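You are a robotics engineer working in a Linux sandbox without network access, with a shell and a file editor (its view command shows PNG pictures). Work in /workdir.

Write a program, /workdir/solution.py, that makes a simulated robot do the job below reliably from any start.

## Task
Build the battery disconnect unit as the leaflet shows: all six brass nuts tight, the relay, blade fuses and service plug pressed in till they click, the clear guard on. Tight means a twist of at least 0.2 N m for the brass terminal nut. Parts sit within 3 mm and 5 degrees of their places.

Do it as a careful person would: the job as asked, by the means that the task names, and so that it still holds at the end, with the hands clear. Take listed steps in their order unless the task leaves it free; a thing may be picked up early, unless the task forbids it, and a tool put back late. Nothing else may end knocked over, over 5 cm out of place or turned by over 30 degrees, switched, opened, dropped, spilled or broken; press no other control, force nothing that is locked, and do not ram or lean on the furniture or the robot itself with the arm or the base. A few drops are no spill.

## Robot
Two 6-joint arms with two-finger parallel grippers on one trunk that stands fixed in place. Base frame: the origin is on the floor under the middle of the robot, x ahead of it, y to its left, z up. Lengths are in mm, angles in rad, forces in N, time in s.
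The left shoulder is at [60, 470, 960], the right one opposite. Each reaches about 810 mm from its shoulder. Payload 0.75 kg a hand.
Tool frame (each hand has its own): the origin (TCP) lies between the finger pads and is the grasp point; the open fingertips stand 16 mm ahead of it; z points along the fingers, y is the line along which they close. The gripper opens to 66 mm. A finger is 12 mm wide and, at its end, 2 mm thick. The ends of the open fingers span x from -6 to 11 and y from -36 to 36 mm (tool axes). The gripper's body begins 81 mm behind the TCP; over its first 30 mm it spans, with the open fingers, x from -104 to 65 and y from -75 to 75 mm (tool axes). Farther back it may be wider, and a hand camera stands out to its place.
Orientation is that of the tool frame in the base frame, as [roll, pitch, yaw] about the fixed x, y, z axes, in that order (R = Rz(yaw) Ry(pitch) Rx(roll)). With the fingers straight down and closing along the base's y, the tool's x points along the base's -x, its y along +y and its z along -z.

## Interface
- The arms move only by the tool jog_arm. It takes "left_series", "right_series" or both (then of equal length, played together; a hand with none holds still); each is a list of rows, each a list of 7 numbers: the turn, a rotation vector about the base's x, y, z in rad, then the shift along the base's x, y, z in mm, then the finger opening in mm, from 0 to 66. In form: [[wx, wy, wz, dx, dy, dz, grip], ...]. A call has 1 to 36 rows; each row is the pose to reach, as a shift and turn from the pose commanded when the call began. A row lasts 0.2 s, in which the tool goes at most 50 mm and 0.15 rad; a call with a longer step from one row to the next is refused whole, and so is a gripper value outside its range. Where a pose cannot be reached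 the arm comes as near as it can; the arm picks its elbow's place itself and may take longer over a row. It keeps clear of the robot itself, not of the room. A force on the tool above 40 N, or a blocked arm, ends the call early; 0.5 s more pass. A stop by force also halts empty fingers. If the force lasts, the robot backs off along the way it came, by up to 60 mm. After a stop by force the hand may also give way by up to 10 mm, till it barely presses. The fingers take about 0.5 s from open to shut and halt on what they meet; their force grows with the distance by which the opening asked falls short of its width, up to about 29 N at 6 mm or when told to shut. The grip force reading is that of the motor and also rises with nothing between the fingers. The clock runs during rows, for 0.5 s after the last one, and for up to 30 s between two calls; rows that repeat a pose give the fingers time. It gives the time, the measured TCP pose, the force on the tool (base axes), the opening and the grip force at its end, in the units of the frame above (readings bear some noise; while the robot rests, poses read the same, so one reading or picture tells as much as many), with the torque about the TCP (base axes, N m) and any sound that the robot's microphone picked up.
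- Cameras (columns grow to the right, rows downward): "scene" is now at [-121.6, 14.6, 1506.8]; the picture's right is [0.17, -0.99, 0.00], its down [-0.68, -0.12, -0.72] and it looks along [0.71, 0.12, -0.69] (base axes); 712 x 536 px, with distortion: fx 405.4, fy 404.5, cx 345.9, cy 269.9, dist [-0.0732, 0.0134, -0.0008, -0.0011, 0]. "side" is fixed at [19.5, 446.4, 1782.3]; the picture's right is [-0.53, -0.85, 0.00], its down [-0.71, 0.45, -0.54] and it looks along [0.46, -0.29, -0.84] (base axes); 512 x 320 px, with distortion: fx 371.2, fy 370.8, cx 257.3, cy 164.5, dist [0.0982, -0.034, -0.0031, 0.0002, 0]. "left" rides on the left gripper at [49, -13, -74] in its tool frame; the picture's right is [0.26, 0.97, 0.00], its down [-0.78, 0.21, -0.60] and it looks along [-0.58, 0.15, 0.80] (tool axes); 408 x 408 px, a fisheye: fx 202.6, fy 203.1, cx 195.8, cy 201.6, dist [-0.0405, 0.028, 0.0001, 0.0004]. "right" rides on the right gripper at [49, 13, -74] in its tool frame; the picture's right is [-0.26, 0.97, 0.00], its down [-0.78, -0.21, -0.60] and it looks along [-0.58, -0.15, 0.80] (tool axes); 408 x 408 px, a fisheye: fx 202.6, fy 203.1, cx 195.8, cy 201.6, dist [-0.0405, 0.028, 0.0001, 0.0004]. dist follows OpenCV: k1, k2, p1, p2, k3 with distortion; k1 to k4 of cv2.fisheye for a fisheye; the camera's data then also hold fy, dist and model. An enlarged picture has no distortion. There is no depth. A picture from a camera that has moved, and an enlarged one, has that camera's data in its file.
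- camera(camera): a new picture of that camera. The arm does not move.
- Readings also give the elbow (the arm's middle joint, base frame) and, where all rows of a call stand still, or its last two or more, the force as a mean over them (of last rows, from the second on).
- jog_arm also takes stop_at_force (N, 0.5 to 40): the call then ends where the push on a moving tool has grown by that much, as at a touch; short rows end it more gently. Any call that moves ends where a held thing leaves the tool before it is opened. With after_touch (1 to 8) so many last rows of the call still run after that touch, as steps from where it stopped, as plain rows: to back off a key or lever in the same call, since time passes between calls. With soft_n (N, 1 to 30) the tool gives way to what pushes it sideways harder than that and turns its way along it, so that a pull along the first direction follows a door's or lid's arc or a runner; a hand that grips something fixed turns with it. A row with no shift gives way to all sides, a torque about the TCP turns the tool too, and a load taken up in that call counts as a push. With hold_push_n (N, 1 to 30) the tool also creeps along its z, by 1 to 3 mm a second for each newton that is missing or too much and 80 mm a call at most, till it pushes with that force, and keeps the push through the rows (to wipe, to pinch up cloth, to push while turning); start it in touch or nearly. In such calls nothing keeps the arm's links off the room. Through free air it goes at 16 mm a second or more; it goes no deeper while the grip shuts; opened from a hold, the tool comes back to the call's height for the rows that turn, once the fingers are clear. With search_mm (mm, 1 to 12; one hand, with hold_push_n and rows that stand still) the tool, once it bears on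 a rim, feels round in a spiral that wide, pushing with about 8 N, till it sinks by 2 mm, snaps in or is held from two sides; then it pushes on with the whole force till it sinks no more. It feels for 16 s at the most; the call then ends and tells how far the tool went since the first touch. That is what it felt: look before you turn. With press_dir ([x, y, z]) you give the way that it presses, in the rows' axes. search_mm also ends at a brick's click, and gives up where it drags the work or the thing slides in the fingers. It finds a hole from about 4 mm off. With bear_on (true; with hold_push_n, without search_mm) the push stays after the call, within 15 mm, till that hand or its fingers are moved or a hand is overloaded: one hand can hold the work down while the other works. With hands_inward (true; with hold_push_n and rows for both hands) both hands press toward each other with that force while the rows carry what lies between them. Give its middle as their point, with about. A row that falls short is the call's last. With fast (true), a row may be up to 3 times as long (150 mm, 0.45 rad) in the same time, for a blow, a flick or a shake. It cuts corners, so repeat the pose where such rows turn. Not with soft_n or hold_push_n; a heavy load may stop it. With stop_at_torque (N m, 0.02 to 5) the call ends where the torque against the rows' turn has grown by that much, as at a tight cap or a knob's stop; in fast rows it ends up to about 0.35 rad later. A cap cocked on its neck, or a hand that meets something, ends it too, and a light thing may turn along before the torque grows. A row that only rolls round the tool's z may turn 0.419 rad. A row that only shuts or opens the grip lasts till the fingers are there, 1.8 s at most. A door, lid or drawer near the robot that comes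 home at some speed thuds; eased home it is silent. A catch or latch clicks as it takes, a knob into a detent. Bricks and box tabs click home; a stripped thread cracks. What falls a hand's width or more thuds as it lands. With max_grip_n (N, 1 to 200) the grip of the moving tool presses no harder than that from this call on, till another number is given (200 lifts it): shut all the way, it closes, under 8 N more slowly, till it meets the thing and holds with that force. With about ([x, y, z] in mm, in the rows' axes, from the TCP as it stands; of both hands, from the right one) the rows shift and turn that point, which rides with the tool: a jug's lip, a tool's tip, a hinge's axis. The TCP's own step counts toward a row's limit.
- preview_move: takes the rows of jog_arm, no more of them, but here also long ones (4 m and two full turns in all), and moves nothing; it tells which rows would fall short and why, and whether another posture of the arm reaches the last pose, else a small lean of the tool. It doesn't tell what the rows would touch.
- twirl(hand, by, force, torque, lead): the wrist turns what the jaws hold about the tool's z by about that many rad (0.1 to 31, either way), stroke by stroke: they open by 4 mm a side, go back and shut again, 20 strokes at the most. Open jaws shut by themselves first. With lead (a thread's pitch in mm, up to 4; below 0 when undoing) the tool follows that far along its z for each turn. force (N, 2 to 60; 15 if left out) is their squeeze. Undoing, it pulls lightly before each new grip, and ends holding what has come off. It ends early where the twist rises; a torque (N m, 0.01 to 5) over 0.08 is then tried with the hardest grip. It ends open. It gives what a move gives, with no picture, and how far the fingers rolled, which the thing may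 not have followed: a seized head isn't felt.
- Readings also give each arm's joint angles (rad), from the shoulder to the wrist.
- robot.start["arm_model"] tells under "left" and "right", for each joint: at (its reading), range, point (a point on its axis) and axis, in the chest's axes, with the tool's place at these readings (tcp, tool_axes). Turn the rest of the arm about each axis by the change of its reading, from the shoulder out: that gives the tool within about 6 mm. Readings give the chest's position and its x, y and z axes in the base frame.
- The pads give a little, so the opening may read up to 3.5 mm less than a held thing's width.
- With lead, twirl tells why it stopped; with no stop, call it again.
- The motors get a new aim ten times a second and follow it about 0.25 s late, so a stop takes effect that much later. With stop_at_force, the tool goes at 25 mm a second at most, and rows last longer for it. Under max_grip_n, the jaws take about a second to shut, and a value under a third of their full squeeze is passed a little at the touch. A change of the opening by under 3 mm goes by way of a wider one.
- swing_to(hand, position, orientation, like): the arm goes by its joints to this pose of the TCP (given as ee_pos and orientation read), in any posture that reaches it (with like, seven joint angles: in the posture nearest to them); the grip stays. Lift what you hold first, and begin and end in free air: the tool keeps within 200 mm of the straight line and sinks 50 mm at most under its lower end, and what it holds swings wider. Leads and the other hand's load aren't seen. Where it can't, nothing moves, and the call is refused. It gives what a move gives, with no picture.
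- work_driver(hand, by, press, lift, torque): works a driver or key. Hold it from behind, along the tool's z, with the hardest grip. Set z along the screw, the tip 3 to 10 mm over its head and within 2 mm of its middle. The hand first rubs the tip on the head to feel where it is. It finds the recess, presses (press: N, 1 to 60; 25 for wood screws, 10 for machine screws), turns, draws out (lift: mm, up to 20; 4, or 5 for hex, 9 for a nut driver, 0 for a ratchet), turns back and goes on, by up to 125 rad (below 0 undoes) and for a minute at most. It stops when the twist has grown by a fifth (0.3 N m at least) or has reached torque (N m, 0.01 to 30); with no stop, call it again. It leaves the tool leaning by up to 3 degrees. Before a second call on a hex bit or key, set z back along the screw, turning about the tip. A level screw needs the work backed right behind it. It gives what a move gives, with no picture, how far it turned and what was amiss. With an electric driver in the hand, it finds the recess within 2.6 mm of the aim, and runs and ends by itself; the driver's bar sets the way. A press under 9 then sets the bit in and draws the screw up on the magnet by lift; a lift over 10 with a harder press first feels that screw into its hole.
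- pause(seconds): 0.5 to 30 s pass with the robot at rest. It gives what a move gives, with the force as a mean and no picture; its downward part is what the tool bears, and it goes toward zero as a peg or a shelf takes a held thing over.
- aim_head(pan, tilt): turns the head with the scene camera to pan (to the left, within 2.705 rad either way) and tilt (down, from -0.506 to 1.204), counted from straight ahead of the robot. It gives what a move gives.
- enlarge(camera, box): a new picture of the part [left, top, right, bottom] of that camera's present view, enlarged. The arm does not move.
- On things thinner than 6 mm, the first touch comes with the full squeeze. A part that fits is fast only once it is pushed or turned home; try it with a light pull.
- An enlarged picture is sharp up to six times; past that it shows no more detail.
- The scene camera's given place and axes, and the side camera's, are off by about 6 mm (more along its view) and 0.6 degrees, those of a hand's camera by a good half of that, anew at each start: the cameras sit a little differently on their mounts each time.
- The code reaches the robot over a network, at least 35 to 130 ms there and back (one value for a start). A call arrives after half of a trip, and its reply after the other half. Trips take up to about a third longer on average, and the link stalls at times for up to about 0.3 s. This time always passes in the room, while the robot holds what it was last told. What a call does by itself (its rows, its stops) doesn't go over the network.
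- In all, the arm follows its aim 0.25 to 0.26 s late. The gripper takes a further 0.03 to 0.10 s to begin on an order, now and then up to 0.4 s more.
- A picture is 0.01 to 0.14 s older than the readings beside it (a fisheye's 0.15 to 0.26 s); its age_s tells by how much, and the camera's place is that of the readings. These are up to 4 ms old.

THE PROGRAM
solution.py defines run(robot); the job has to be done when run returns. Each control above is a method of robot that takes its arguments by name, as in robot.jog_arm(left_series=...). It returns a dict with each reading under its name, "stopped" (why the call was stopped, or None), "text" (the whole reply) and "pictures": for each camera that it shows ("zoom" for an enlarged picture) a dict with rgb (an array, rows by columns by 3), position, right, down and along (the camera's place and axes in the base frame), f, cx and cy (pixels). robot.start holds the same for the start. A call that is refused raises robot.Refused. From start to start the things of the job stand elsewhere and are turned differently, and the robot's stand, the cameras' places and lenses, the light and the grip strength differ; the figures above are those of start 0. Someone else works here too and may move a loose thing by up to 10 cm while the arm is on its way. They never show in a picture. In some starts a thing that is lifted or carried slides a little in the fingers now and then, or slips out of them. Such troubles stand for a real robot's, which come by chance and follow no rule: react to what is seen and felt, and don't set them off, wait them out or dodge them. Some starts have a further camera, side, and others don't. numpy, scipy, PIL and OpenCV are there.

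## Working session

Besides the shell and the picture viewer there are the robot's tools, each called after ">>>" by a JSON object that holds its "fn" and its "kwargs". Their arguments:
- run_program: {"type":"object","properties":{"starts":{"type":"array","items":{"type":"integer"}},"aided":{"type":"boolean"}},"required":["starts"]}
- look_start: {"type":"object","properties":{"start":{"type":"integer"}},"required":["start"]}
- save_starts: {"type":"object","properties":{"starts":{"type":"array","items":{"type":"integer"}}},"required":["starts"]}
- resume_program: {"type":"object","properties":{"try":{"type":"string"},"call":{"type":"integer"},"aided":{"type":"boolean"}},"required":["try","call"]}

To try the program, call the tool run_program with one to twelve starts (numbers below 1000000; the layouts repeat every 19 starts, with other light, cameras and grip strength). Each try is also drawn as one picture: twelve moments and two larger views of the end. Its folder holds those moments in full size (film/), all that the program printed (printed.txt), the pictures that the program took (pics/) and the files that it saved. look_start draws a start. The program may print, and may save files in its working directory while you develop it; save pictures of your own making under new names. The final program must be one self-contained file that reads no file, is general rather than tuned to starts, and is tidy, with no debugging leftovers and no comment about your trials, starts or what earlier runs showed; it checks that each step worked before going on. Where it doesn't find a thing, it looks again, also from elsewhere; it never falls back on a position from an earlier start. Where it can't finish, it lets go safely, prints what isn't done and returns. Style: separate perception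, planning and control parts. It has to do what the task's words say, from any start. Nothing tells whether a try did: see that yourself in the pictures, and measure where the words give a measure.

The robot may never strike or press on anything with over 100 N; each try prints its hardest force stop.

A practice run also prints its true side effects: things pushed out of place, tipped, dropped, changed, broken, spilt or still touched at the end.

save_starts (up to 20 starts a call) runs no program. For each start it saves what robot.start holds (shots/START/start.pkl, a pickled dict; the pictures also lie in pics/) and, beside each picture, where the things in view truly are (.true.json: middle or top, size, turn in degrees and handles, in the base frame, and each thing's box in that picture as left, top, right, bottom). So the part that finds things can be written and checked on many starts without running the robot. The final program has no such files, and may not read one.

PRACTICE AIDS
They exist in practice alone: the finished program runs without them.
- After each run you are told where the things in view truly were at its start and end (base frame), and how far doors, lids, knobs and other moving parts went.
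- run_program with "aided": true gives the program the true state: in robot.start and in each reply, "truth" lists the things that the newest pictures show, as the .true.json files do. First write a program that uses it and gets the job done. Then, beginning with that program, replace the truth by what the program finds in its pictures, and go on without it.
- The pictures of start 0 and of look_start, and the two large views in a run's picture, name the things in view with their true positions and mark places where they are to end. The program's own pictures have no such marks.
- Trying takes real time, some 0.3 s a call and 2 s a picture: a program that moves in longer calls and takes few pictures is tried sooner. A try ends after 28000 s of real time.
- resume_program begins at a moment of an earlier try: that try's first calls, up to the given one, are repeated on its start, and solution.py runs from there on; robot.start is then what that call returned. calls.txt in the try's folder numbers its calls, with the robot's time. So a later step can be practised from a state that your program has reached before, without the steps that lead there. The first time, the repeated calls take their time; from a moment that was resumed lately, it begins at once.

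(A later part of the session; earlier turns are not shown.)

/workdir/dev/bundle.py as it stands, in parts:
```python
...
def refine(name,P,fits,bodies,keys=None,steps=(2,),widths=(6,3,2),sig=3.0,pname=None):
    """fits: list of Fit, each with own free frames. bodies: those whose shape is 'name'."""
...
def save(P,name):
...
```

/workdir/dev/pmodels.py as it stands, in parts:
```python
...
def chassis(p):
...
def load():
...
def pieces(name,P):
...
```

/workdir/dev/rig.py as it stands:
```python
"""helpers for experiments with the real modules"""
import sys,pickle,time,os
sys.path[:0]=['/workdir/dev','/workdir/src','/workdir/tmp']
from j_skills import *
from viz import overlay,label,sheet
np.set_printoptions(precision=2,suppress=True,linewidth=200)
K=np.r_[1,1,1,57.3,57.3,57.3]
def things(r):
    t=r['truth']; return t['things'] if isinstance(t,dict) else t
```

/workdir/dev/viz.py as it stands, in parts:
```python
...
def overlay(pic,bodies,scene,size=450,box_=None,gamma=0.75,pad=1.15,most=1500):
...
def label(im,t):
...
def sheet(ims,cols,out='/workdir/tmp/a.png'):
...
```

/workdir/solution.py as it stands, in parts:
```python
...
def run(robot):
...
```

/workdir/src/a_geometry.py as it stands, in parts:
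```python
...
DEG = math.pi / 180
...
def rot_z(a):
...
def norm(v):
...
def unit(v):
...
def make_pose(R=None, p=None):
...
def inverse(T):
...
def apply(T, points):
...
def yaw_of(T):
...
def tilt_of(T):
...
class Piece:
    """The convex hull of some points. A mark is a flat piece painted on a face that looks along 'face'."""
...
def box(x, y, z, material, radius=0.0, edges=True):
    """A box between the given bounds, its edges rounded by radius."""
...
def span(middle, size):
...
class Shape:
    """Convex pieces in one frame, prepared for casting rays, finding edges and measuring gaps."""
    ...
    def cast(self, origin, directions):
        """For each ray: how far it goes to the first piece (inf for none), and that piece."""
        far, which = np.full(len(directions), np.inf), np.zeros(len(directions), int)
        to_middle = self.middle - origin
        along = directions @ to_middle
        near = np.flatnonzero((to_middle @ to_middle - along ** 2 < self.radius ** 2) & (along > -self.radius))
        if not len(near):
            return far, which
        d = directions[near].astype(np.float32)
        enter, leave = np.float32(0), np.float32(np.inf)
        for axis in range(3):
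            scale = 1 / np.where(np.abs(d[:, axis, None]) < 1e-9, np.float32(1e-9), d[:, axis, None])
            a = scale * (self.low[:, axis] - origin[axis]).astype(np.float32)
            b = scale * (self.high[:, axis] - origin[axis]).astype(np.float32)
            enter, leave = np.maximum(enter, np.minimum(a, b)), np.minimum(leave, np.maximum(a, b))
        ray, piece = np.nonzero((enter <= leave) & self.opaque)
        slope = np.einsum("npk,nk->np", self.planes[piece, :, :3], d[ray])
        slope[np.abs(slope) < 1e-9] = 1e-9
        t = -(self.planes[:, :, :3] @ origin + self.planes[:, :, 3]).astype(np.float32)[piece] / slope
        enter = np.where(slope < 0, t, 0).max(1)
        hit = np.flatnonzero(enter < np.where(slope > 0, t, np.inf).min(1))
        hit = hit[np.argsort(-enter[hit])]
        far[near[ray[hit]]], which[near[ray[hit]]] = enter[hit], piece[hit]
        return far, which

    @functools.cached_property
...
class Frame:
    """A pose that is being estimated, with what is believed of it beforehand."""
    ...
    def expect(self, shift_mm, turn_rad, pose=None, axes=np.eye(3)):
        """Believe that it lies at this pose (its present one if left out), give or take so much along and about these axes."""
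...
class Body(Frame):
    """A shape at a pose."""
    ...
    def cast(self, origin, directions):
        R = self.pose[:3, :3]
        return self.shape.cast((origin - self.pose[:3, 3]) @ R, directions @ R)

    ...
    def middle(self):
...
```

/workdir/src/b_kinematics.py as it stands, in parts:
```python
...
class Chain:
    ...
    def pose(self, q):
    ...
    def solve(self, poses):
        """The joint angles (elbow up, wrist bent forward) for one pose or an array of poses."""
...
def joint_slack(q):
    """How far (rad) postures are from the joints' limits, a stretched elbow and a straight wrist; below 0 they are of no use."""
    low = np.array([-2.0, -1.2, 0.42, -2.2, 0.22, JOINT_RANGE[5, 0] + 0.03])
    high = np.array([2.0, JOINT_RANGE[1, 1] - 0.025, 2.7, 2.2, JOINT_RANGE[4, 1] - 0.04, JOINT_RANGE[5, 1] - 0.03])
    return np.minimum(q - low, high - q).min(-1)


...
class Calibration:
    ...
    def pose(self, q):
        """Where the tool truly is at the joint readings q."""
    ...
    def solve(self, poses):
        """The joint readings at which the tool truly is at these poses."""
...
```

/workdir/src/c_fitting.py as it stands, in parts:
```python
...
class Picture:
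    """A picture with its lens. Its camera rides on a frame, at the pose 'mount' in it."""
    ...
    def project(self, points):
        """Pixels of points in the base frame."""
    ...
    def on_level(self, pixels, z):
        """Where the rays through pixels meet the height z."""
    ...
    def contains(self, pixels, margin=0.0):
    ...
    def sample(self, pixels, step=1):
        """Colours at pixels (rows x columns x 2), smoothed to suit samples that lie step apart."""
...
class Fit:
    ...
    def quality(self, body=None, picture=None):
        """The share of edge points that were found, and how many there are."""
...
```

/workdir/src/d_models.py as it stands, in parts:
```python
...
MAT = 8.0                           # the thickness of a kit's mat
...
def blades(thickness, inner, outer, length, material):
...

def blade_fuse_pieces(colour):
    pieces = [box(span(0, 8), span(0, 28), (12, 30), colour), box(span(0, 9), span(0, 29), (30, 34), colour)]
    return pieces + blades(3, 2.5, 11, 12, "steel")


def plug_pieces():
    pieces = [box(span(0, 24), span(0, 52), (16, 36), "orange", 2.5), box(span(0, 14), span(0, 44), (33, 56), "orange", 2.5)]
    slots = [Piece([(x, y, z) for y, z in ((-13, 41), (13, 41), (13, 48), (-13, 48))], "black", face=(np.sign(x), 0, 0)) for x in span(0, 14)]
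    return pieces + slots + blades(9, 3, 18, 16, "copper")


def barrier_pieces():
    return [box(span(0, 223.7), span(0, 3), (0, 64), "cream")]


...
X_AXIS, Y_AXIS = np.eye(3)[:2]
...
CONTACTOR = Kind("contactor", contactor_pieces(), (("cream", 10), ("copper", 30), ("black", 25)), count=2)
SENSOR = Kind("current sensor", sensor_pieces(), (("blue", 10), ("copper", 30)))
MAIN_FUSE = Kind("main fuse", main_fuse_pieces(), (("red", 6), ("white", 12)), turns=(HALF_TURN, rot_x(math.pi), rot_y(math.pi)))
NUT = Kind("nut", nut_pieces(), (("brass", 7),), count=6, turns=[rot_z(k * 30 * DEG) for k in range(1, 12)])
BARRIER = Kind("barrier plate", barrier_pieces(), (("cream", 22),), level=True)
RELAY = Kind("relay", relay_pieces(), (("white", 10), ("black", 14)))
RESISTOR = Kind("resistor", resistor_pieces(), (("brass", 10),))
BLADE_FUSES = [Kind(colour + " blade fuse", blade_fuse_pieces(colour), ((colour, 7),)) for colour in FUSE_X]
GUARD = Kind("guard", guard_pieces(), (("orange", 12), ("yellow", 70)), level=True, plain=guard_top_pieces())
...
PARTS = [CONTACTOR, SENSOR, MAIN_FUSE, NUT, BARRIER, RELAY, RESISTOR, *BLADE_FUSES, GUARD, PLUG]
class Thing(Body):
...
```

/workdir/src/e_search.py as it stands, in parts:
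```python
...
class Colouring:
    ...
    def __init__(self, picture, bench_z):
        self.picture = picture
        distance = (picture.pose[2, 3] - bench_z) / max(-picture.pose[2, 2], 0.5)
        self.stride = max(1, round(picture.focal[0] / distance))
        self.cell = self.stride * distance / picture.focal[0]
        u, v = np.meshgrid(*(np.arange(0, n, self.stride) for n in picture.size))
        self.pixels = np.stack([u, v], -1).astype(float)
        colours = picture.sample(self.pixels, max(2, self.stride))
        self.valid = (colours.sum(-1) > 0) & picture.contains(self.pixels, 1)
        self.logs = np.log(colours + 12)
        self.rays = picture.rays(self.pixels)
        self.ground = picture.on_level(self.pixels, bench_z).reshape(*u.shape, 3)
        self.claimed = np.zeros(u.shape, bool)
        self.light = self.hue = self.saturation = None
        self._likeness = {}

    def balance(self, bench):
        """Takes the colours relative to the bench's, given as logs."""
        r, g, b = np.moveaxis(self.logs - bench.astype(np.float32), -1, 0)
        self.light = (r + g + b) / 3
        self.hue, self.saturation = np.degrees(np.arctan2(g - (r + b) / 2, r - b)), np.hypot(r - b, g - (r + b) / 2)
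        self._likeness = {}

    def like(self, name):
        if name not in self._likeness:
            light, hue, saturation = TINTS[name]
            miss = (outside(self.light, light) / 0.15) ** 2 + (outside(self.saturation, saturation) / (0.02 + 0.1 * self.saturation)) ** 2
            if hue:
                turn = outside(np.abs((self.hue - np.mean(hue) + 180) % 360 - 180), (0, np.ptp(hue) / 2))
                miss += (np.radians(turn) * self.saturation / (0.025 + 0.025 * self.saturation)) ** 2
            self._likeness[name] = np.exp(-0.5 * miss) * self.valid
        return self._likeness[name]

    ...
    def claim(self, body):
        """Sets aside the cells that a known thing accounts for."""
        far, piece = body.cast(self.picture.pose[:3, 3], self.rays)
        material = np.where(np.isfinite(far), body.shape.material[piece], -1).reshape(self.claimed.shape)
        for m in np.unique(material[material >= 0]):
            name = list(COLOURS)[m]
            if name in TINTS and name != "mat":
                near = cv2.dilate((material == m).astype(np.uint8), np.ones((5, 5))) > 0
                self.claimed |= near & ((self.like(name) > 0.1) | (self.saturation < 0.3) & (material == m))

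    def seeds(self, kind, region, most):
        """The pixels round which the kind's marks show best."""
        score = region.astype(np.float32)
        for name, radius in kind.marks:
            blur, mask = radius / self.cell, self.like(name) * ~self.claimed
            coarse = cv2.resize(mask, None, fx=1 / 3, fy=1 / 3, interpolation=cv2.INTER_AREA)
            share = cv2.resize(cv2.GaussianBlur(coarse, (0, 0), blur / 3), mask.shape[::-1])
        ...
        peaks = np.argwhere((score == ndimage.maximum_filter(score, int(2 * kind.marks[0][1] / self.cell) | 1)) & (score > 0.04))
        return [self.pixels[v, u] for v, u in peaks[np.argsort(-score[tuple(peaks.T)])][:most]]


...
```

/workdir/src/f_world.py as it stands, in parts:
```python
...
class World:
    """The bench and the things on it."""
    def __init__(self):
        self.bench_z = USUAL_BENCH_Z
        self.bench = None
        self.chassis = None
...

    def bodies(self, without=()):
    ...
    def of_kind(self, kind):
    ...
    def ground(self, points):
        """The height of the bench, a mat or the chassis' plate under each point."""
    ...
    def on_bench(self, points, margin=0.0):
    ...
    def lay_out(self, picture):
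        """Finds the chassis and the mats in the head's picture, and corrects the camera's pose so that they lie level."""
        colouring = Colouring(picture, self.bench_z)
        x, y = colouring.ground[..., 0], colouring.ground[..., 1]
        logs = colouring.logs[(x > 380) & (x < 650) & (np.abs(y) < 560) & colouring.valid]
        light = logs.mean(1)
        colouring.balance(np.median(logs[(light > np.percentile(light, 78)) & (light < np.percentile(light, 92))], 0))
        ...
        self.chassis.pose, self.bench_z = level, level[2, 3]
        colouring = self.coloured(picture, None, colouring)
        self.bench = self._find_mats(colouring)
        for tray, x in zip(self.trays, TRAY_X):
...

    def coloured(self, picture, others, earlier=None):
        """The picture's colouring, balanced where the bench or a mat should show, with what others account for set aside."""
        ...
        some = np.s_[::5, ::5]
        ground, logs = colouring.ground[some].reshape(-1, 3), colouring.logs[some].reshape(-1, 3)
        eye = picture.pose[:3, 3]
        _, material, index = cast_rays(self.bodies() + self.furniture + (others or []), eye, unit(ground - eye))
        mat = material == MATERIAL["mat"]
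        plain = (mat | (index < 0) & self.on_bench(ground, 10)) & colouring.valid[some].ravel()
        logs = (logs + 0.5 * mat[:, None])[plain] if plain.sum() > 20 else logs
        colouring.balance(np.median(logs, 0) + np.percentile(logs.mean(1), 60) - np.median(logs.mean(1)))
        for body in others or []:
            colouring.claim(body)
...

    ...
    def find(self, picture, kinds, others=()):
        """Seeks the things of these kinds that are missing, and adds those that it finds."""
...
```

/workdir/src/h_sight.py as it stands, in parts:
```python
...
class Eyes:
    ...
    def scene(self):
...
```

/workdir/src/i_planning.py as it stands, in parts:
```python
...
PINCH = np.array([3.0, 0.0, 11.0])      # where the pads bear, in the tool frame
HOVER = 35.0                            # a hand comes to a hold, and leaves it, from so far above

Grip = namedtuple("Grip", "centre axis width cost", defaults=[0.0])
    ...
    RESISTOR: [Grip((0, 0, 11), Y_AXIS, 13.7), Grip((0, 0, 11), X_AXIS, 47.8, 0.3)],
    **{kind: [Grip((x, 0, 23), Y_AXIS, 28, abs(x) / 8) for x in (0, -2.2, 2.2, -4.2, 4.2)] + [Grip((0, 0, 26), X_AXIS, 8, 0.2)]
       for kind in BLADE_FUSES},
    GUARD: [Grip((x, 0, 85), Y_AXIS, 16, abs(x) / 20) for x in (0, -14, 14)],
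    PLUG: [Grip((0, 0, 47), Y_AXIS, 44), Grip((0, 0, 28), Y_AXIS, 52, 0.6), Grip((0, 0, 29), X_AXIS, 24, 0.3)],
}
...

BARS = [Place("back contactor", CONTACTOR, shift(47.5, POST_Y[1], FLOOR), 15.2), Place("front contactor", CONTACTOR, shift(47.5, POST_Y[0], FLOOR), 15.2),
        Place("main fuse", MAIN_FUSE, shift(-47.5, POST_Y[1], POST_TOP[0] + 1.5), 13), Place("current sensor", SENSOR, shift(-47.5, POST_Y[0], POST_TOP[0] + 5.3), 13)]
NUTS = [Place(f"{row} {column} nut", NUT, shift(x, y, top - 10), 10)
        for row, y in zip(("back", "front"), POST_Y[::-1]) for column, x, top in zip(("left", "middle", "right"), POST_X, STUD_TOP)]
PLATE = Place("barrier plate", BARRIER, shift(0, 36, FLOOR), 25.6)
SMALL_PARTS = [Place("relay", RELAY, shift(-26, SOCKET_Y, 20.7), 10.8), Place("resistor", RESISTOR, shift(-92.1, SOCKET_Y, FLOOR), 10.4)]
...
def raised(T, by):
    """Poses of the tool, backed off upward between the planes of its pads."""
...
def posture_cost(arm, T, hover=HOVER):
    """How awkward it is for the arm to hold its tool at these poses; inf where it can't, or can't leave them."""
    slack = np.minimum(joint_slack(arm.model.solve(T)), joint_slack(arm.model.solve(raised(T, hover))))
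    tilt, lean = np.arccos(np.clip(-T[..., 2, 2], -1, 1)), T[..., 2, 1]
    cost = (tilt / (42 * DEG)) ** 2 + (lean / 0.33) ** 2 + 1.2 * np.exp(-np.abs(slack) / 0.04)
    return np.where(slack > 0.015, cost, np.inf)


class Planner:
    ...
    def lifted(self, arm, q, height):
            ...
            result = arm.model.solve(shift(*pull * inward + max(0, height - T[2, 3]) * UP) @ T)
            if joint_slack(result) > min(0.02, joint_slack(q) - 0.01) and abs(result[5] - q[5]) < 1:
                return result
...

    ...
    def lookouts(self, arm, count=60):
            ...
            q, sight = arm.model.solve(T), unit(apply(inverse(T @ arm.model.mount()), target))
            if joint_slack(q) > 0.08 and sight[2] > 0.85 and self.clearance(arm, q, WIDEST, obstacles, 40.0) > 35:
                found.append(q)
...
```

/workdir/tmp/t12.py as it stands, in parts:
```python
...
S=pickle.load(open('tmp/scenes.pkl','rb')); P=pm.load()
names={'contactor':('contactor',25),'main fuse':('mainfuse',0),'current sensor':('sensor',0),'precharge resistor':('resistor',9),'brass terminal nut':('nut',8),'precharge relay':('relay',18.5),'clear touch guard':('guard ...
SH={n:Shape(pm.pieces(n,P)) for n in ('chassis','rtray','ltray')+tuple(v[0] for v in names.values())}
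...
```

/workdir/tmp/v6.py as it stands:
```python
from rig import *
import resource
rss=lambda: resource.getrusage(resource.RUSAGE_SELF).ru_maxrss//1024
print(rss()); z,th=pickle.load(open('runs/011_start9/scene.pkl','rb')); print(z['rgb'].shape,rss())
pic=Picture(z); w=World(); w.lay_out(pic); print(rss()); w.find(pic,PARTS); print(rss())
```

```bash
cd /workdir
python3 - <<'E'
s=open('src/a_geometry.py').read()
s=s.replace('''        if not len(near):
            return far, which
        d = directions[near].astype(np.float32)
        enter, leave''','''        for first in range(0, len(near), 3000):
            some = near[first:first + 3000]
            ray, t, piece = self._hits(origin, directions[some].astype(np.float32))
            far[some[ray]], which[some[ray]] = t, piece
        return far, which

    def _hits(self, origin, d):
        """Each meeting of a ray and a piece, the farthest first."""
        enter, leave''')
s=s.replace('''        far[near[ray[hit]]], which[near[ray[hit]]] = enter[hit], piece[hit]
        return far, which
''','''        return ray[hit], enter[hit], piece[hit]
''')
s=s.replace('''        far, which = np.full(len(directions), np.inf), np.zeros(len(directions), int)
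        to_middle = self.middle - origin
''','''        far, which = np.full(len(directions), np.inf, np.float32), np.zeros(len(directions), np.int16)
        to_middle = (self.middle - origin).astype(directions.dtype)
''')
s=s.replace("(origin - self.pose[:3, 3]) @ R, directions @ R)","(origin - self.pose[:3, 3]) @ R, directions @ R.astype(directions.dtype))")
open('src/a_geometry.py','w').write(s)
s=open('src/e_search.py').read()
old=s[s.index("        u, v = np.meshgrid(*(np.arange(0, n, self.stride)"):s.index("        self.light = self.hue = self.saturation = None")]
new='''        self.pixels = np.stack(np.meshgrid(*(np.arange(0, n, self.stride, np.float32) for n in picture.size)), -1)
        colours = picture.sample(self.pixels, max(2, self.stride))
        self.valid = (colours.sum(-1) > 0) & picture.contains(self.pixels, 1)
        self.logs = np.log(colours + 12)
        self.rays = np.vstack([picture.rays(row).astype(np.float32) for row in self.pixels])
        self.claimed = np.zeros(self.valid.shape, bool)
'''
s=s.replace(old,new)
s=s.replace('''    def balance(self, bench):
''','''    def level(self, z, every=1):
        """Where the cells lie if they are at the height z."""
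        rays, eye = self.rays.reshape(*self.valid.shape, 3)[::every, ::every], self.picture.pose[:3, 3].astype(np.float32)
        return eye + rays * np.float32(z - eye[2]) / np.minimum(rays[..., 2:], -1e-3)

    def balance(self, bench):
''')
s=s.replace("self._likeness[name] = np.exp(-0.5 * miss) * self.valid","self._likeness[name] = (np.exp(-0.5 * miss) * self.valid).astype(np.float32)")
s=s.replace("material = np.where(np.isfinite(far), body.shape.material[piece], -1).reshape(self.claimed.shape)","material = np.where(np.isfinite(far), body.shape.material.astype(np.int8)[piece], -1).reshape(self.claimed.shape)")
s=s.replace("return [self.pixels[v, u] for v, u in","return [self.pixels[v, u].astype(float) for v, u in")
open('src/e_search.py','w').write(s)
s=open('src/f_world.py').read()
s=s.replace('''        x, y = colouring.ground[..., 0], colouring.ground[..., 1]
        logs = colouring.logs[(x > 380) & (x < 650) & (np.abs(y) < 560) & colouring.valid]
''','''        x, y, _ = np.moveaxis(colouring.level(self.bench_z, 4), -1, 0)
        logs = colouring.logs[::4, ::4][(x > 380) & (x < 650) & (np.abs(y) < 560) & colouring.valid[::4, ::4]]
''')
s=s.replace('''        colouring = self.coloured(picture, None, colouring)
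        self.bench''','''        self.bench''')
s=s.replace('''    def coloured(self, picture, others, earlier=None):''','''    def coloured(self, picture, others):''')
s=s.replace("ground, logs = colouring.ground[some].reshape(-1, 3),","ground, logs = colouring.level(self.bench_z, 5).reshape(-1, 3),")
s=s.replace("self.furniture + (others or []), eye","self.furniture + others, eye").replace("for body in others or []:","for body in others:")
s=s.replace('''        eye = picture.pose[:3, 3]
        lifted = eye + (colouring.ground - eye) * (1 - (kind.shape.bounds[1, 2] / 2 + MAT) / (eye[2] - self.bench_z))
        x, y = np.moveaxis(apply(inverse(self.bench), lifted)[..., :2], -1, 0)
        allowed = self.on_bench(lifted, -15) & ((np.abs(x) > 214) | (y < 200 + 40 * kind.level))
''','''        lifted = colouring.level(self.bench_z + MAT + kind.plain.middle[2], 4)
        x, y = np.moveaxis(apply(inverse(self.bench), lifted)[..., :2], -1, 0)
        allowed = self.on_bench(lifted, -15) & ((np.abs(x) > 214) | (y < 200 + 40 * kind.level))
        allowed = cv2.resize(allowed.astype(np.uint8), colouring.valid.shape[::-1], interpolation=cv2.INTER_NEAREST) > 0
''')
open('src/f_world.py','w').write(s)
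s=open('src/b_kinematics.py').read()
s=s.replace("low = np.array([-2.0, -1.2, 0.42,","low = np.array([-2.0, -1.2, 0.55,")
open('src/b_kinematics.py','w').write(s)
s=open('src/i_planning.py').read()
s=s.replace('''    slack = np.minimum(joint_slack(arm.model.solve(T)), joint_slack(arm.model.solve(raised(T, hover))))
''','''    q = arm.model.solve(T)
    slack = np.minimum(joint_slack(q), joint_slack(arm.model.solve(raised(T, hover))))
''')
s=s.replace("+ 1.2 * np.exp(-np.abs(slack) / 0.04)","+ 1.2 * np.exp(-np.abs(slack) / 0.04) + (np.maximum(0, BENT - q[..., 2]) / 0.4) ** 2")
s=s.replace('''HOVER = 35.0 ''','''BENT = 1.1                              # under this elbow angle the joints' friction reads as a large force
HOVER = 35.0 ''')
s=s.replace("if joint_slack(result) > min(0.02, joint_slack(q) - 0.01) and abs","if joint_slack(result) > min(0.02, joint_slack(q) - 0.01) and result[2] > min(q[2] - 0.05, 0.9) and abs")
s=s.replace("if joint_slack(q) > 0.08 and sight[2] > 0.85","if joint_slack(q) > 0.08 and q[2] > 0.9 and sight[2] > 0.85")
open('src/i_planning.py','w').write(s)
E
./py tmp/v6.py
cat > tmp/t18.py <<'E'
from rig import *
import glob
NAME={'contactor':CONTACTOR,'main fuse':MAIN_FUSE,'current sensor':SENSOR,'barrier plate':BARRIER,'precharge resistor':RESISTOR,'clear touch guard':GUARD,'brass terminal nut':NUT,'precharge relay':RELAY,'yellow blade fuse':BLADE_FUSES[0]}
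out={}
for s in map(int,sys.argv[1:]):
    z,th=pickle.load(open(sorted(glob.glob(f'runs/*_start{s}/scene.pkl'))[-1],'rb')); pic=Picture(z); w=World(); t=time.time()
    w.lay_out(pic); w.find(pic,PARTS)
    c=[t for t in th if 'chassis' in t['name']][0]; A=make_pose(rot_z(c['yaw']*DEG),[*c['centre'][:2],740])@inverse(w.chassis.pose)
    bad=[]
    for x in th:
        if x['name'] in NAME:
            d=[(norm(apply(A,b.middle())-x['centre']),tilt_of(b.pose)/DEG) for b in w.of_kind(NAME[x['name']])]
            d=min(d) if d else (999,0)
            if d[0]>7 or (abs(d[1]-x['tilt'])>8 and x['name']!='main fuse'): bad.append(f"{x['name']}@{x['centre'][:2]} t{x['tilt']} d{d[0]:.0f} t{d[1]:.0f}")
    print(s,round(time.time()-t),'missing',[k.name for k in PARTS if len(w.of_kind(k))<k.count],bad)
    ims=[label(overlay(pic,[b],w.bodies(),200),f'{s} {b.kind.name[:9]} {b.round}\nq {b.debug[0]:.2f} m {b.debug[1]:.2f} t {tilt_of(b.pose)/DEG:.0f}') for b in sorted(w.things,key=lambda b:PARTS.index(b.kind))]
    pickle.dump(dict(ims=ims,things=[(b.kind.name,b.pose) for b in sorted(w.things,key=lambda b:PARTS.index(b.kind))],head=pic.frame.pose,chassis=w.chassis.pose,trays=[t.pose for t in w.trays],bench=w.bench,bench_z=w.bench_z),open(f'tmp/det{s}.pkl','wb'))
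E
(./py tmp/t18.py 0 1 2 3 4 5 13 > tmp/o1 2>&1 & ./py tmp/t18.py 6 7 8 9 10 11 > tmp/o2 2>&1; wait); cat tmp/o1 tmp/o2
cat > tmp/v7.py <<'E'
from rig import *
ims=[]
for s in (0,1,2,3,4,5,6,7,8,9,10,11,13):
    d=pickle.load(open(f'tmp/det{s}.pkl','rb'))
    ims+=[im for im,(n,_) in zip(d['ims'],d['things']) if any(k in n for k in sys.argv[1:])]
sheet(ims,8)
E
./py tmp/v7.py plug blade
```

```text
83
(1193, 3855, 3) 96
325
332
0 16 missing [] ['brass terminal nut@[553.0, 530.0] t33 d6 t113', 'precharge relay@[764.0, -340.0] t0 d496 t42']
1 12 missing [] []
2 10 missing [] []
3 11 missing ['nut'] ['contactor@[531.0, -545.0] t0 d8 t1', 'brass terminal nut@[312.0, 246.0] t9 d55 t0']
4 11 missing ['nut'] ['contactor@[705.0, -361.0] t0 d9 t1', 'brass terminal nut@[310.0, 168.0] t9 d80 t1', 'yellow blade fuse@[532.0, -494.0] t88 d10 t91']
5 9 missing ['nut'] ['brass terminal nut@[362.0, 287.0] t9 d132 t1', 'brass terminal nut@[376.0, 435.0] t90 d7 t97']
13 10 missing [] []
6 12 missing [] []
7 12 missing [] []
8 10 missing [] ['precharge relay@[510.0, -337.0] t32 d525 t80']
9 13 missing [] ['precharge resistor@[382.0, -230.0] t0 d12 t178', 'precharge relay@[717.0, -229.0] t0 d185 t89']
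10 11 missing ['nut'] ['current sensor@[578.0, -298.0] t0 d9 t0', 'precharge resistor@[458.0, -61.0] t94 d35 t86', 'brass terminal nut@[363.0, 433.0] t10 d120 t2']
11 10 missing [] ['brass terminal nut@[308.0, 386.0] t50 d3 t10', 'precharge relay@[308.0, 26.0] t0 d398 t42']
```

View /workdir/tmp/a.png

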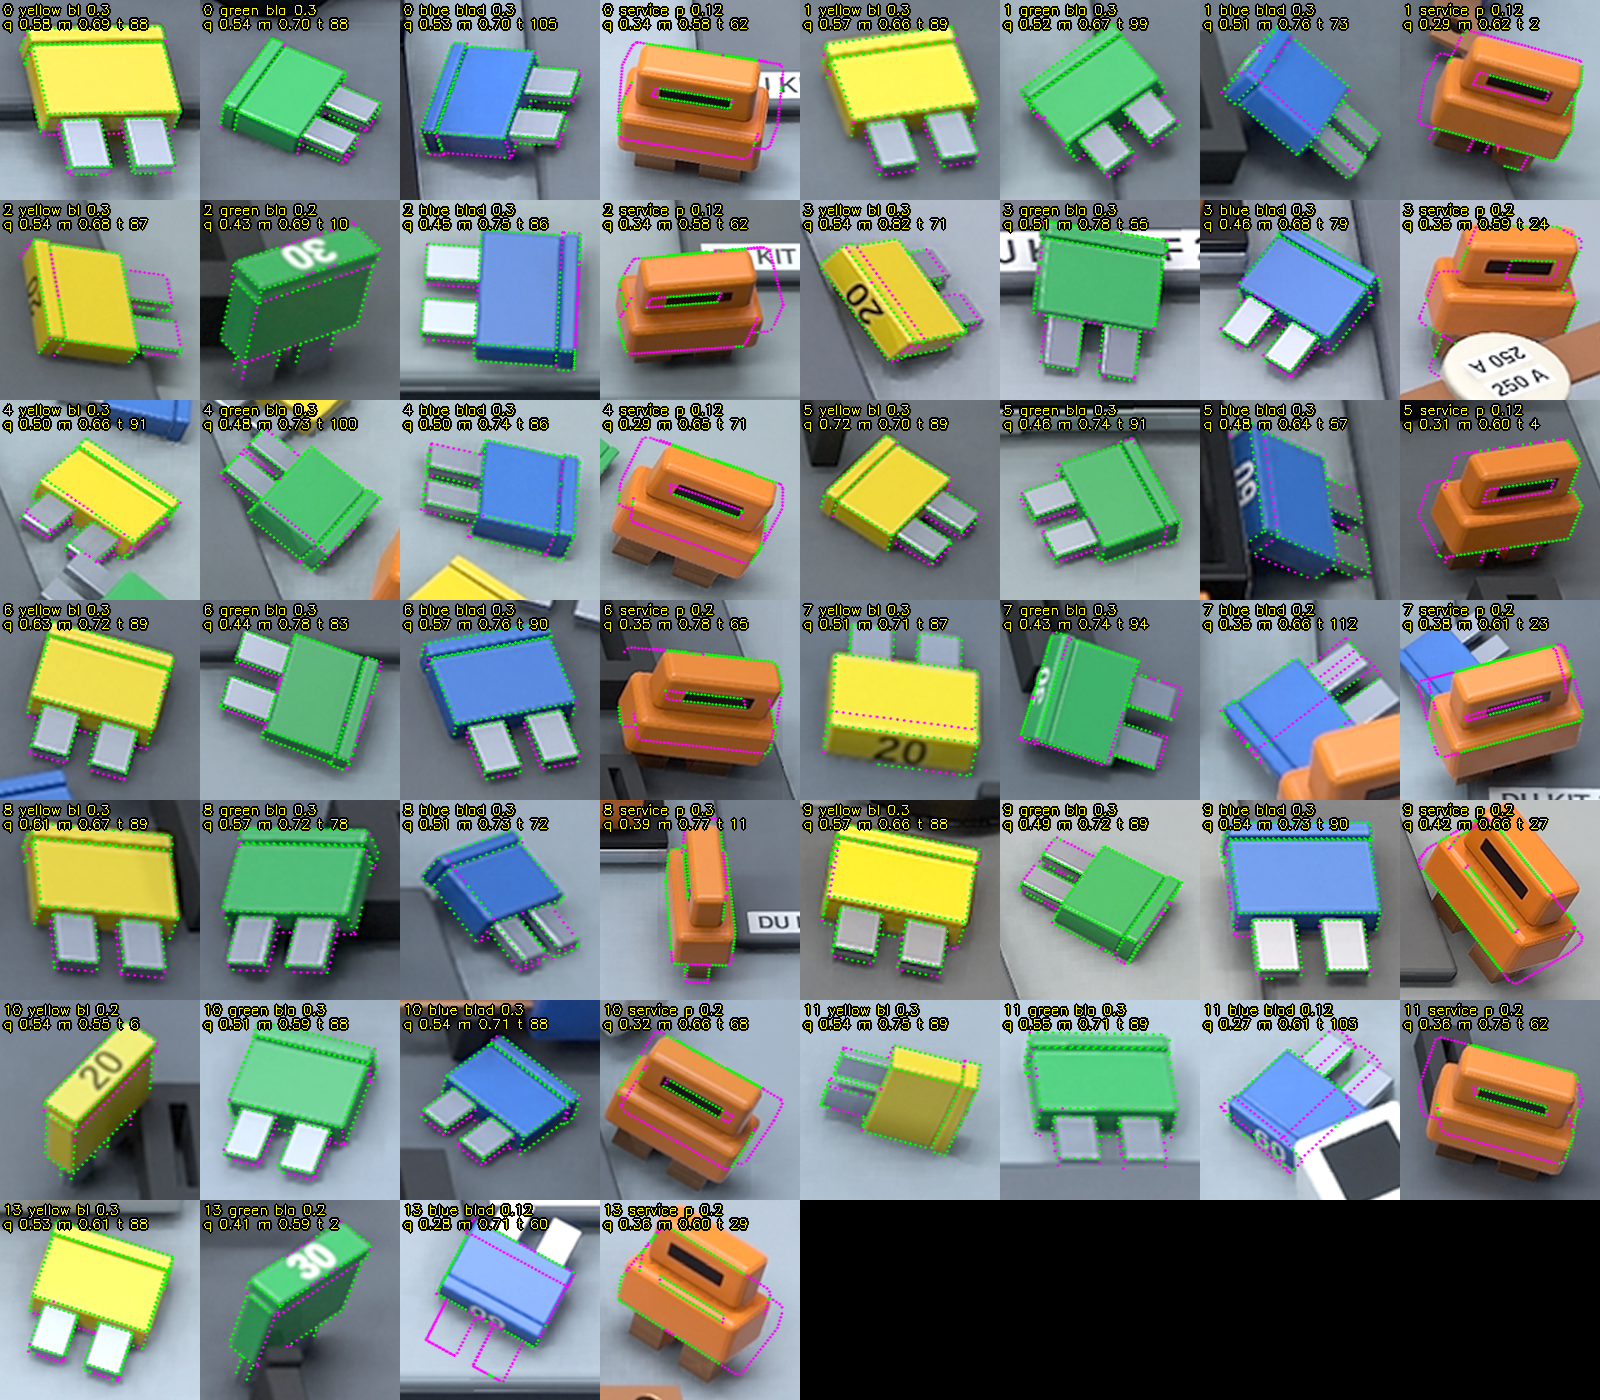

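```bash
cd /workdir; cat > tmp/v8.py <<'E'
from rig import *
import glob
ims=[]
for s,name in ((11,'plug'),(8,'plug'),(6,'plug'),(10,'plug'),(9,'blue'),(2,'blue')):
    z,th=pickle.load(open(sorted(glob.glob(f'runs/*_start{s}/scene.pkl'))[-1],'rb')); d=pickle.load(open(f'tmp/det{s}.pkl','rb'))
    pic=Picture(z,Frame(d['head'])); T=[T for n,T in d['things'] if name in n][0]
    c=pic.project(apply(T,(0,0,28 if name=='plug' else 17))); h=75 if name=='plug' else 50
    ims.append(overlay(pic,[],[],450,(c[0],c[1],h)))
    p=apply(T,(0,0,28)); r=p-pic.pose[:3,3]; print(s,'px/mm',450/2/h*pic.focal[0]/(r@pic.pose[:3,2]),'elev',np.degrees(np.arcsin(-unit(r)[2])),'az',np.degrees(np.arctan2(r[1],r[0])))
sheet(ims,3)
E
./py tmp/v8.py
```

```text
11 px/mm 5.821766713752165 elev 52.95227117538509 az -28.314576959588027
8 px/mm 5.436667763995641 elev 51.823015941738944 az -12.6302480756578
6 px/mm 5.679010171353273 elev 47.73694487042545 az -35.988454471683646
10 px/mm 5.297711841607206 elev 47.12018903665719 az -35.36167343270252
9 px/mm 10.43795490686727 elev 52.10397049572422 az -15.734019587768504
2 px/mm 10.141183435857002 elev 60.53625884163558 az -11.597430401006966
```

View /workdir/tmp/a.png

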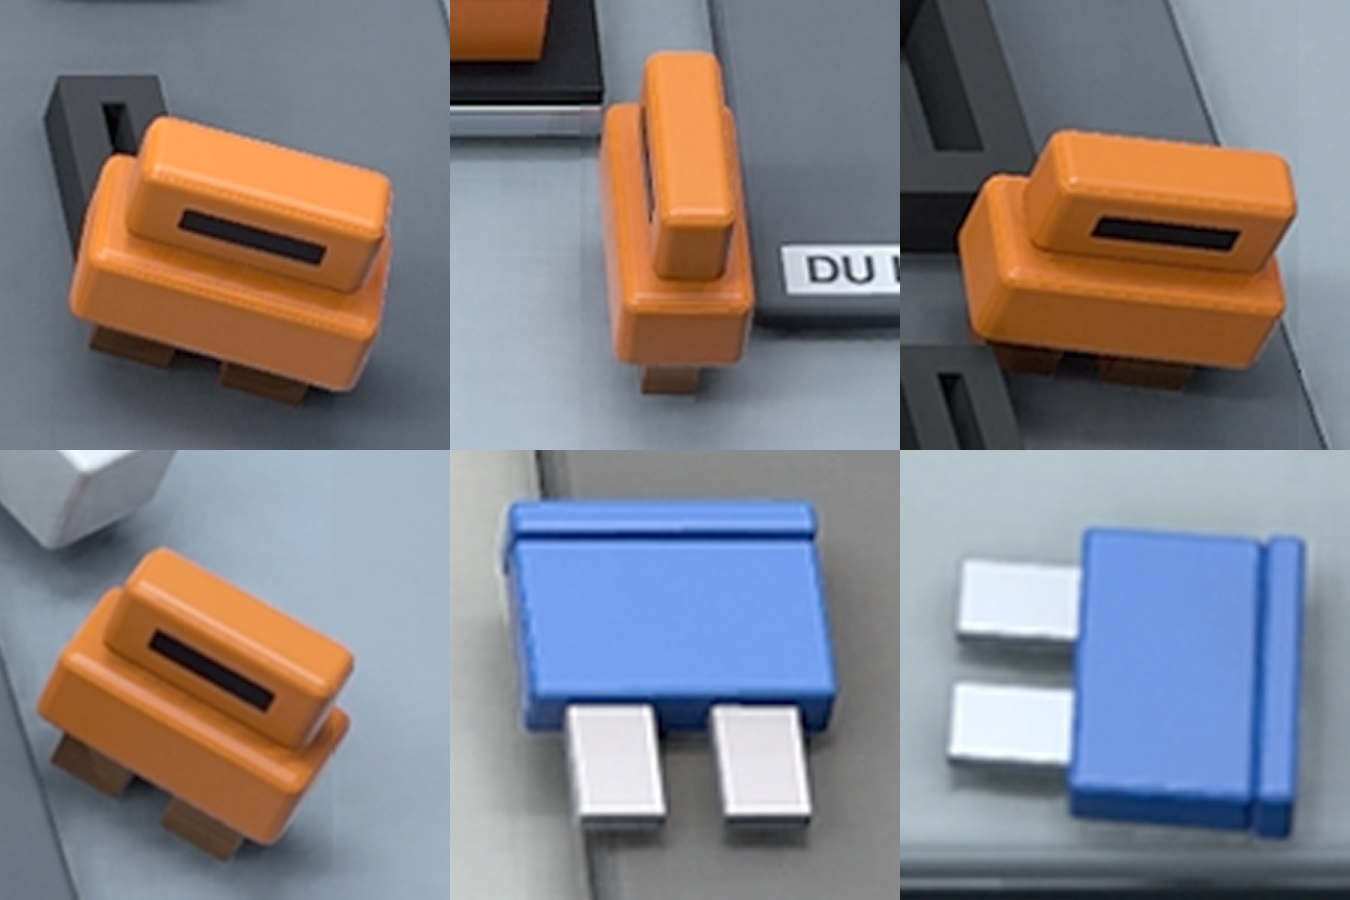

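```bash
cd /workdir; cat > tmp/t19.py <<'E'
from rig import *
from bundle import *
import glob
P=pm.load(); P['plug']=dict(t=24,w=50,zb=16,zs=37,H=58,ht=14,hw=42,bt=10,b0=4,b1=18,r=3,ml=25,m0=42,m1=49)
sh={n:Shape(pm.pieces(n,P)) for n in ('plug','blue','green','yellow')}
F={'plug':[],'blade':[]}
for s in (0,1,2,4,5,6,8,9,10,11,13):
    z,th=pickle.load(open(sorted(glob.glob(f'runs/*_start{s}/scene.pkl'))[-1],'rb')); d=pickle.load(open(f'tmp/det{s}.pkl','rb'))
    w=World(); w.bench_z=d['bench_z']; w.bench=d['bench']; w.trays=[Thing(k,T) for k,T in zip(TRAYS,d['trays'])]
    for n,T in d['things']:
        if 'plug' not in n and 'blade' not in n: continue
        pic=Picture(z,Frame(d['head'])); c=apply(T,(0,0,28 if 'plug' in n else 17)); u=pic.project(c); lo=np.maximum(0,u-150).astype(int)
        pic=Picture(dict(z,rgb=z['rgb'][lo[1]:lo[1]+300,lo[0]:lo[0]+300].copy(),cx=z['cx']-lo[0],cy=z['cy']-lo[1]),Frame(d['head']))
        if 'plug' in n:
            best=(0,None); g=float(w.ground(c[None])[0]); p=pic.on_level(pic.project(c),g+30)[0]; p[2]=g
            for yaw in np.arange(0,180,15)*DEG:
                b=Body(sh['plug'],make_pose(rot_z(yaw),p)).expect([5,5,.2],[.003,.003,.2]); f=Fit([(pic,b)],[b],[b],500).run((2,),True).run((2,1))
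                if f.quality()[0]>best[0]: best=f.quality()[0],f
            print(s,round(best[0],2),end='; '); F['plug'].append(best[1])
        else:
            b=Body(sh[n.split()[0]],T).expect([2,2,.5],.05); f=Fit([(pic,b)],[b],[b],500).run((1,1))
            if f.quality()[0]>0.5 and 'blue' in n or f.quality()[0]>0.52: f.colour=n.split()[0]; F['blade'].append(f)
fits=[f for f in F['plug'] if f.quality()[0]>0.3]; bodies=[f.free[0] for f in fits]
for it in range(6):
    for b in bodies: b.expect([3,3,.2],[.003,.003,.1],make_pose(rot_z(yaw_of(b.pose)),[*b.pose[:2,3],b.belief[2,3]]))
    sg,dp=refine('plug',P,fits,bodies,widths=(8,5,3) if it<2 else (5,3,2),steps=(2,) if it<2 else (1,),sig=2)
print('\nplug',np.array([f.run((1,)).quality()[0] for f in fits]),' '.join(f'{k}={v}' + ('?' if sg.get(k,0)>.4 else '') for k,v in P['plug'].items())); save(P,'plug')
ims=[overlay(f.pairs[0][0],f.free,f.free,260) for f in F['plug']][:12]
for col in ('blue','green','yellow'):
    fits=[f for f in F['blade'] if f.colour==col]; bodies=[f.free[0] for f in fits]; Q=pm.load()
    for it in range(4): sg,dp=refine(col,Q,fits,bodies,pname='blade',widths=(5,3,2),steps=(1,),sig=1)
    print(col,np.array([f.run((1,)).quality()[0] for f in fits]),' '.join(f'{k}={v}' + ('?' if sg.get(k,0)>.4 else '') for k,v in Q['blade'].items()))
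    ims+=[overlay(f.pairs[0][0],f.free,f.free,260) for f in fits][:2]
sheet(ims,6)
E
./py tmp/t19.py
```

```text
0 0.34; 1 0.29; 2 0.29; 4 0.3; 5 0.34; 6 0.35; 8 0.37; 9 0.31; 10 0.28; 11 0.34; 13 0.26; 
plug [0.67 0.66 0.52 0.67 0.56 0.71 0.63] t=23.68 w=47.5 zb=15.71 zs=35.71 H=55.76 ht=13.76 hw=39.31 bt=9.74 b0=4.43 b1=17.86 r=3.31 ml=23.17 m0=43.09 m1=49.13
blue [0.61 0.7  0.64 0.65] t=6.24 w=28.57 zb=11.87 zc=29.19 H=33.7 ct=7.16 cw=28.67 bt=0.39 b0=2.86 b1=10.86
green [0.55 0.64 0.65] t=6.82 w=28.68 zb=11.4 zc=30.12 H=33.3 ct=7.67 cw=28.94 bt=1.73 b0=2.82 b1=10.74
yellow [0.71 0.71 0.73 0.76 0.73 0.68 0.59 0.5  0.72] t=6.26 w=28.66 zb=11.73 zc=30.47 H=33.74 ct=7.19 cw=28.66 bt=0.64 b0=2.85 b1=10.75
```

```bash
cd /workdir; python3 - <<'E'
s=open('src/d_models.py').read()
a=s.index("def blade_fuse_pieces("); b=s.index("def barrier_pieces(")
s=s[:a]+'''def blade_fuse_pieces(colour):
    pieces = [box(span(0, 7.2), span(0, 28.7), (11.8, 30.2), colour), box(span(0, 8.2), span(0, 28.8), (30.2, 33.8), colour)]
    return pieces + blades(2.6, 2.9, 10.8, 11.8, "steel")


def plug_pieces():
    pieces = [box(span(0, 23.7), span(0, 47.6), (15.8, 35.8), "orange", 3.2), box(span(0, 13.8), span(0, 39.5), (32.8, 55.8), "orange", 3.2)]
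    slots = [Piece([(x, y, z) for y, z in ((-11.7, 43), (11.7, 43), (11.7, 49), (-11.7, 49))], "black", face=(np.sign(x), 0, 0)) for x in span(0, 13.8)]
    return pieces + slots + blades(9.8, 4.3, 17.9, 15.8, "copper")


'''+s[b:]
open('src/d_models.py','w').write(s)
s=open('src/i_planning.py').read()
s=s.replace("PLUG: [Grip((0, 0, 47), Y_AXIS, 44), Grip((0, 0, 28), Y_AXIS, 52, 0.6), Grip((0, 0, 29), X_AXIS, 24, 0.3)],","PLUG: [Grip((0, 0, 48), X_AXIS, 13.8), Grip((0, 0, 48), Y_AXIS, 39.5), Grip((0, 0, 28), Y_AXIS, 47.6, 0.6), Grip((0, 0, 29), X_AXIS, 23.7, 0.3)],")
s=s.replace("Y_AXIS, 28, abs(x) / 8)","Y_AXIS, 28.7, abs(x) / 8)").replace("X_AXIS, 8, 0.2)","X_AXIS, 7.2, 0.2)")
open('src/i_planning.py','w').write(s)
E
cat > tmp/v9.py <<'E'
from rig import *
import glob
ims=[]
for s,p in ((0,(553,530,751)),(3,(312,246,749)),(4,(310,168,749)),(5,(362,287,749)),(10,(363,433,749)),(11,(308,386,752)),(0,(764,-340,758)),(8,(510,-337,766)),(9,(717,-229,758)),(11,(308,26,758)),(9,(382,-230,757)),(10,(458,-61,749)),(0,'relay'),(8,'relay'),(9,'relay'),(11,'relay'),(10,'resistor'),(5,(376,435,752))):
    z,th=pickle.load(open(sorted(glob.glob(f'runs/*_start{s}/scene.pkl'))[-1],'rb')); d=pickle.load(open(f'tmp/det{s}.pkl','rb'))
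    pic=Picture(z,Frame(d['head'])); c=[t for t in th if 'chassis' in t['name']][0]; A=make_pose(rot_z(c['yaw']*DEG),[*c['centre'][:2],740])@inverse(d['chassis'])
    B=[Thing([k for k in PARTS if k.name==n][0],T) for n,T in d['things']]
    p=[b for b in B if b.kind.name==p][0].middle() if isinstance(p,str) else apply(inverse(A),p)
    c=pic.project(p); ims.append(label(overlay(pic,[b for b in B if norm(b.middle()-p)<45],B,260,(c[0],c[1],80)),str(s)))
sheet(ims,6)
E
./py tmp/v9.py
```

```text
(no output)
```

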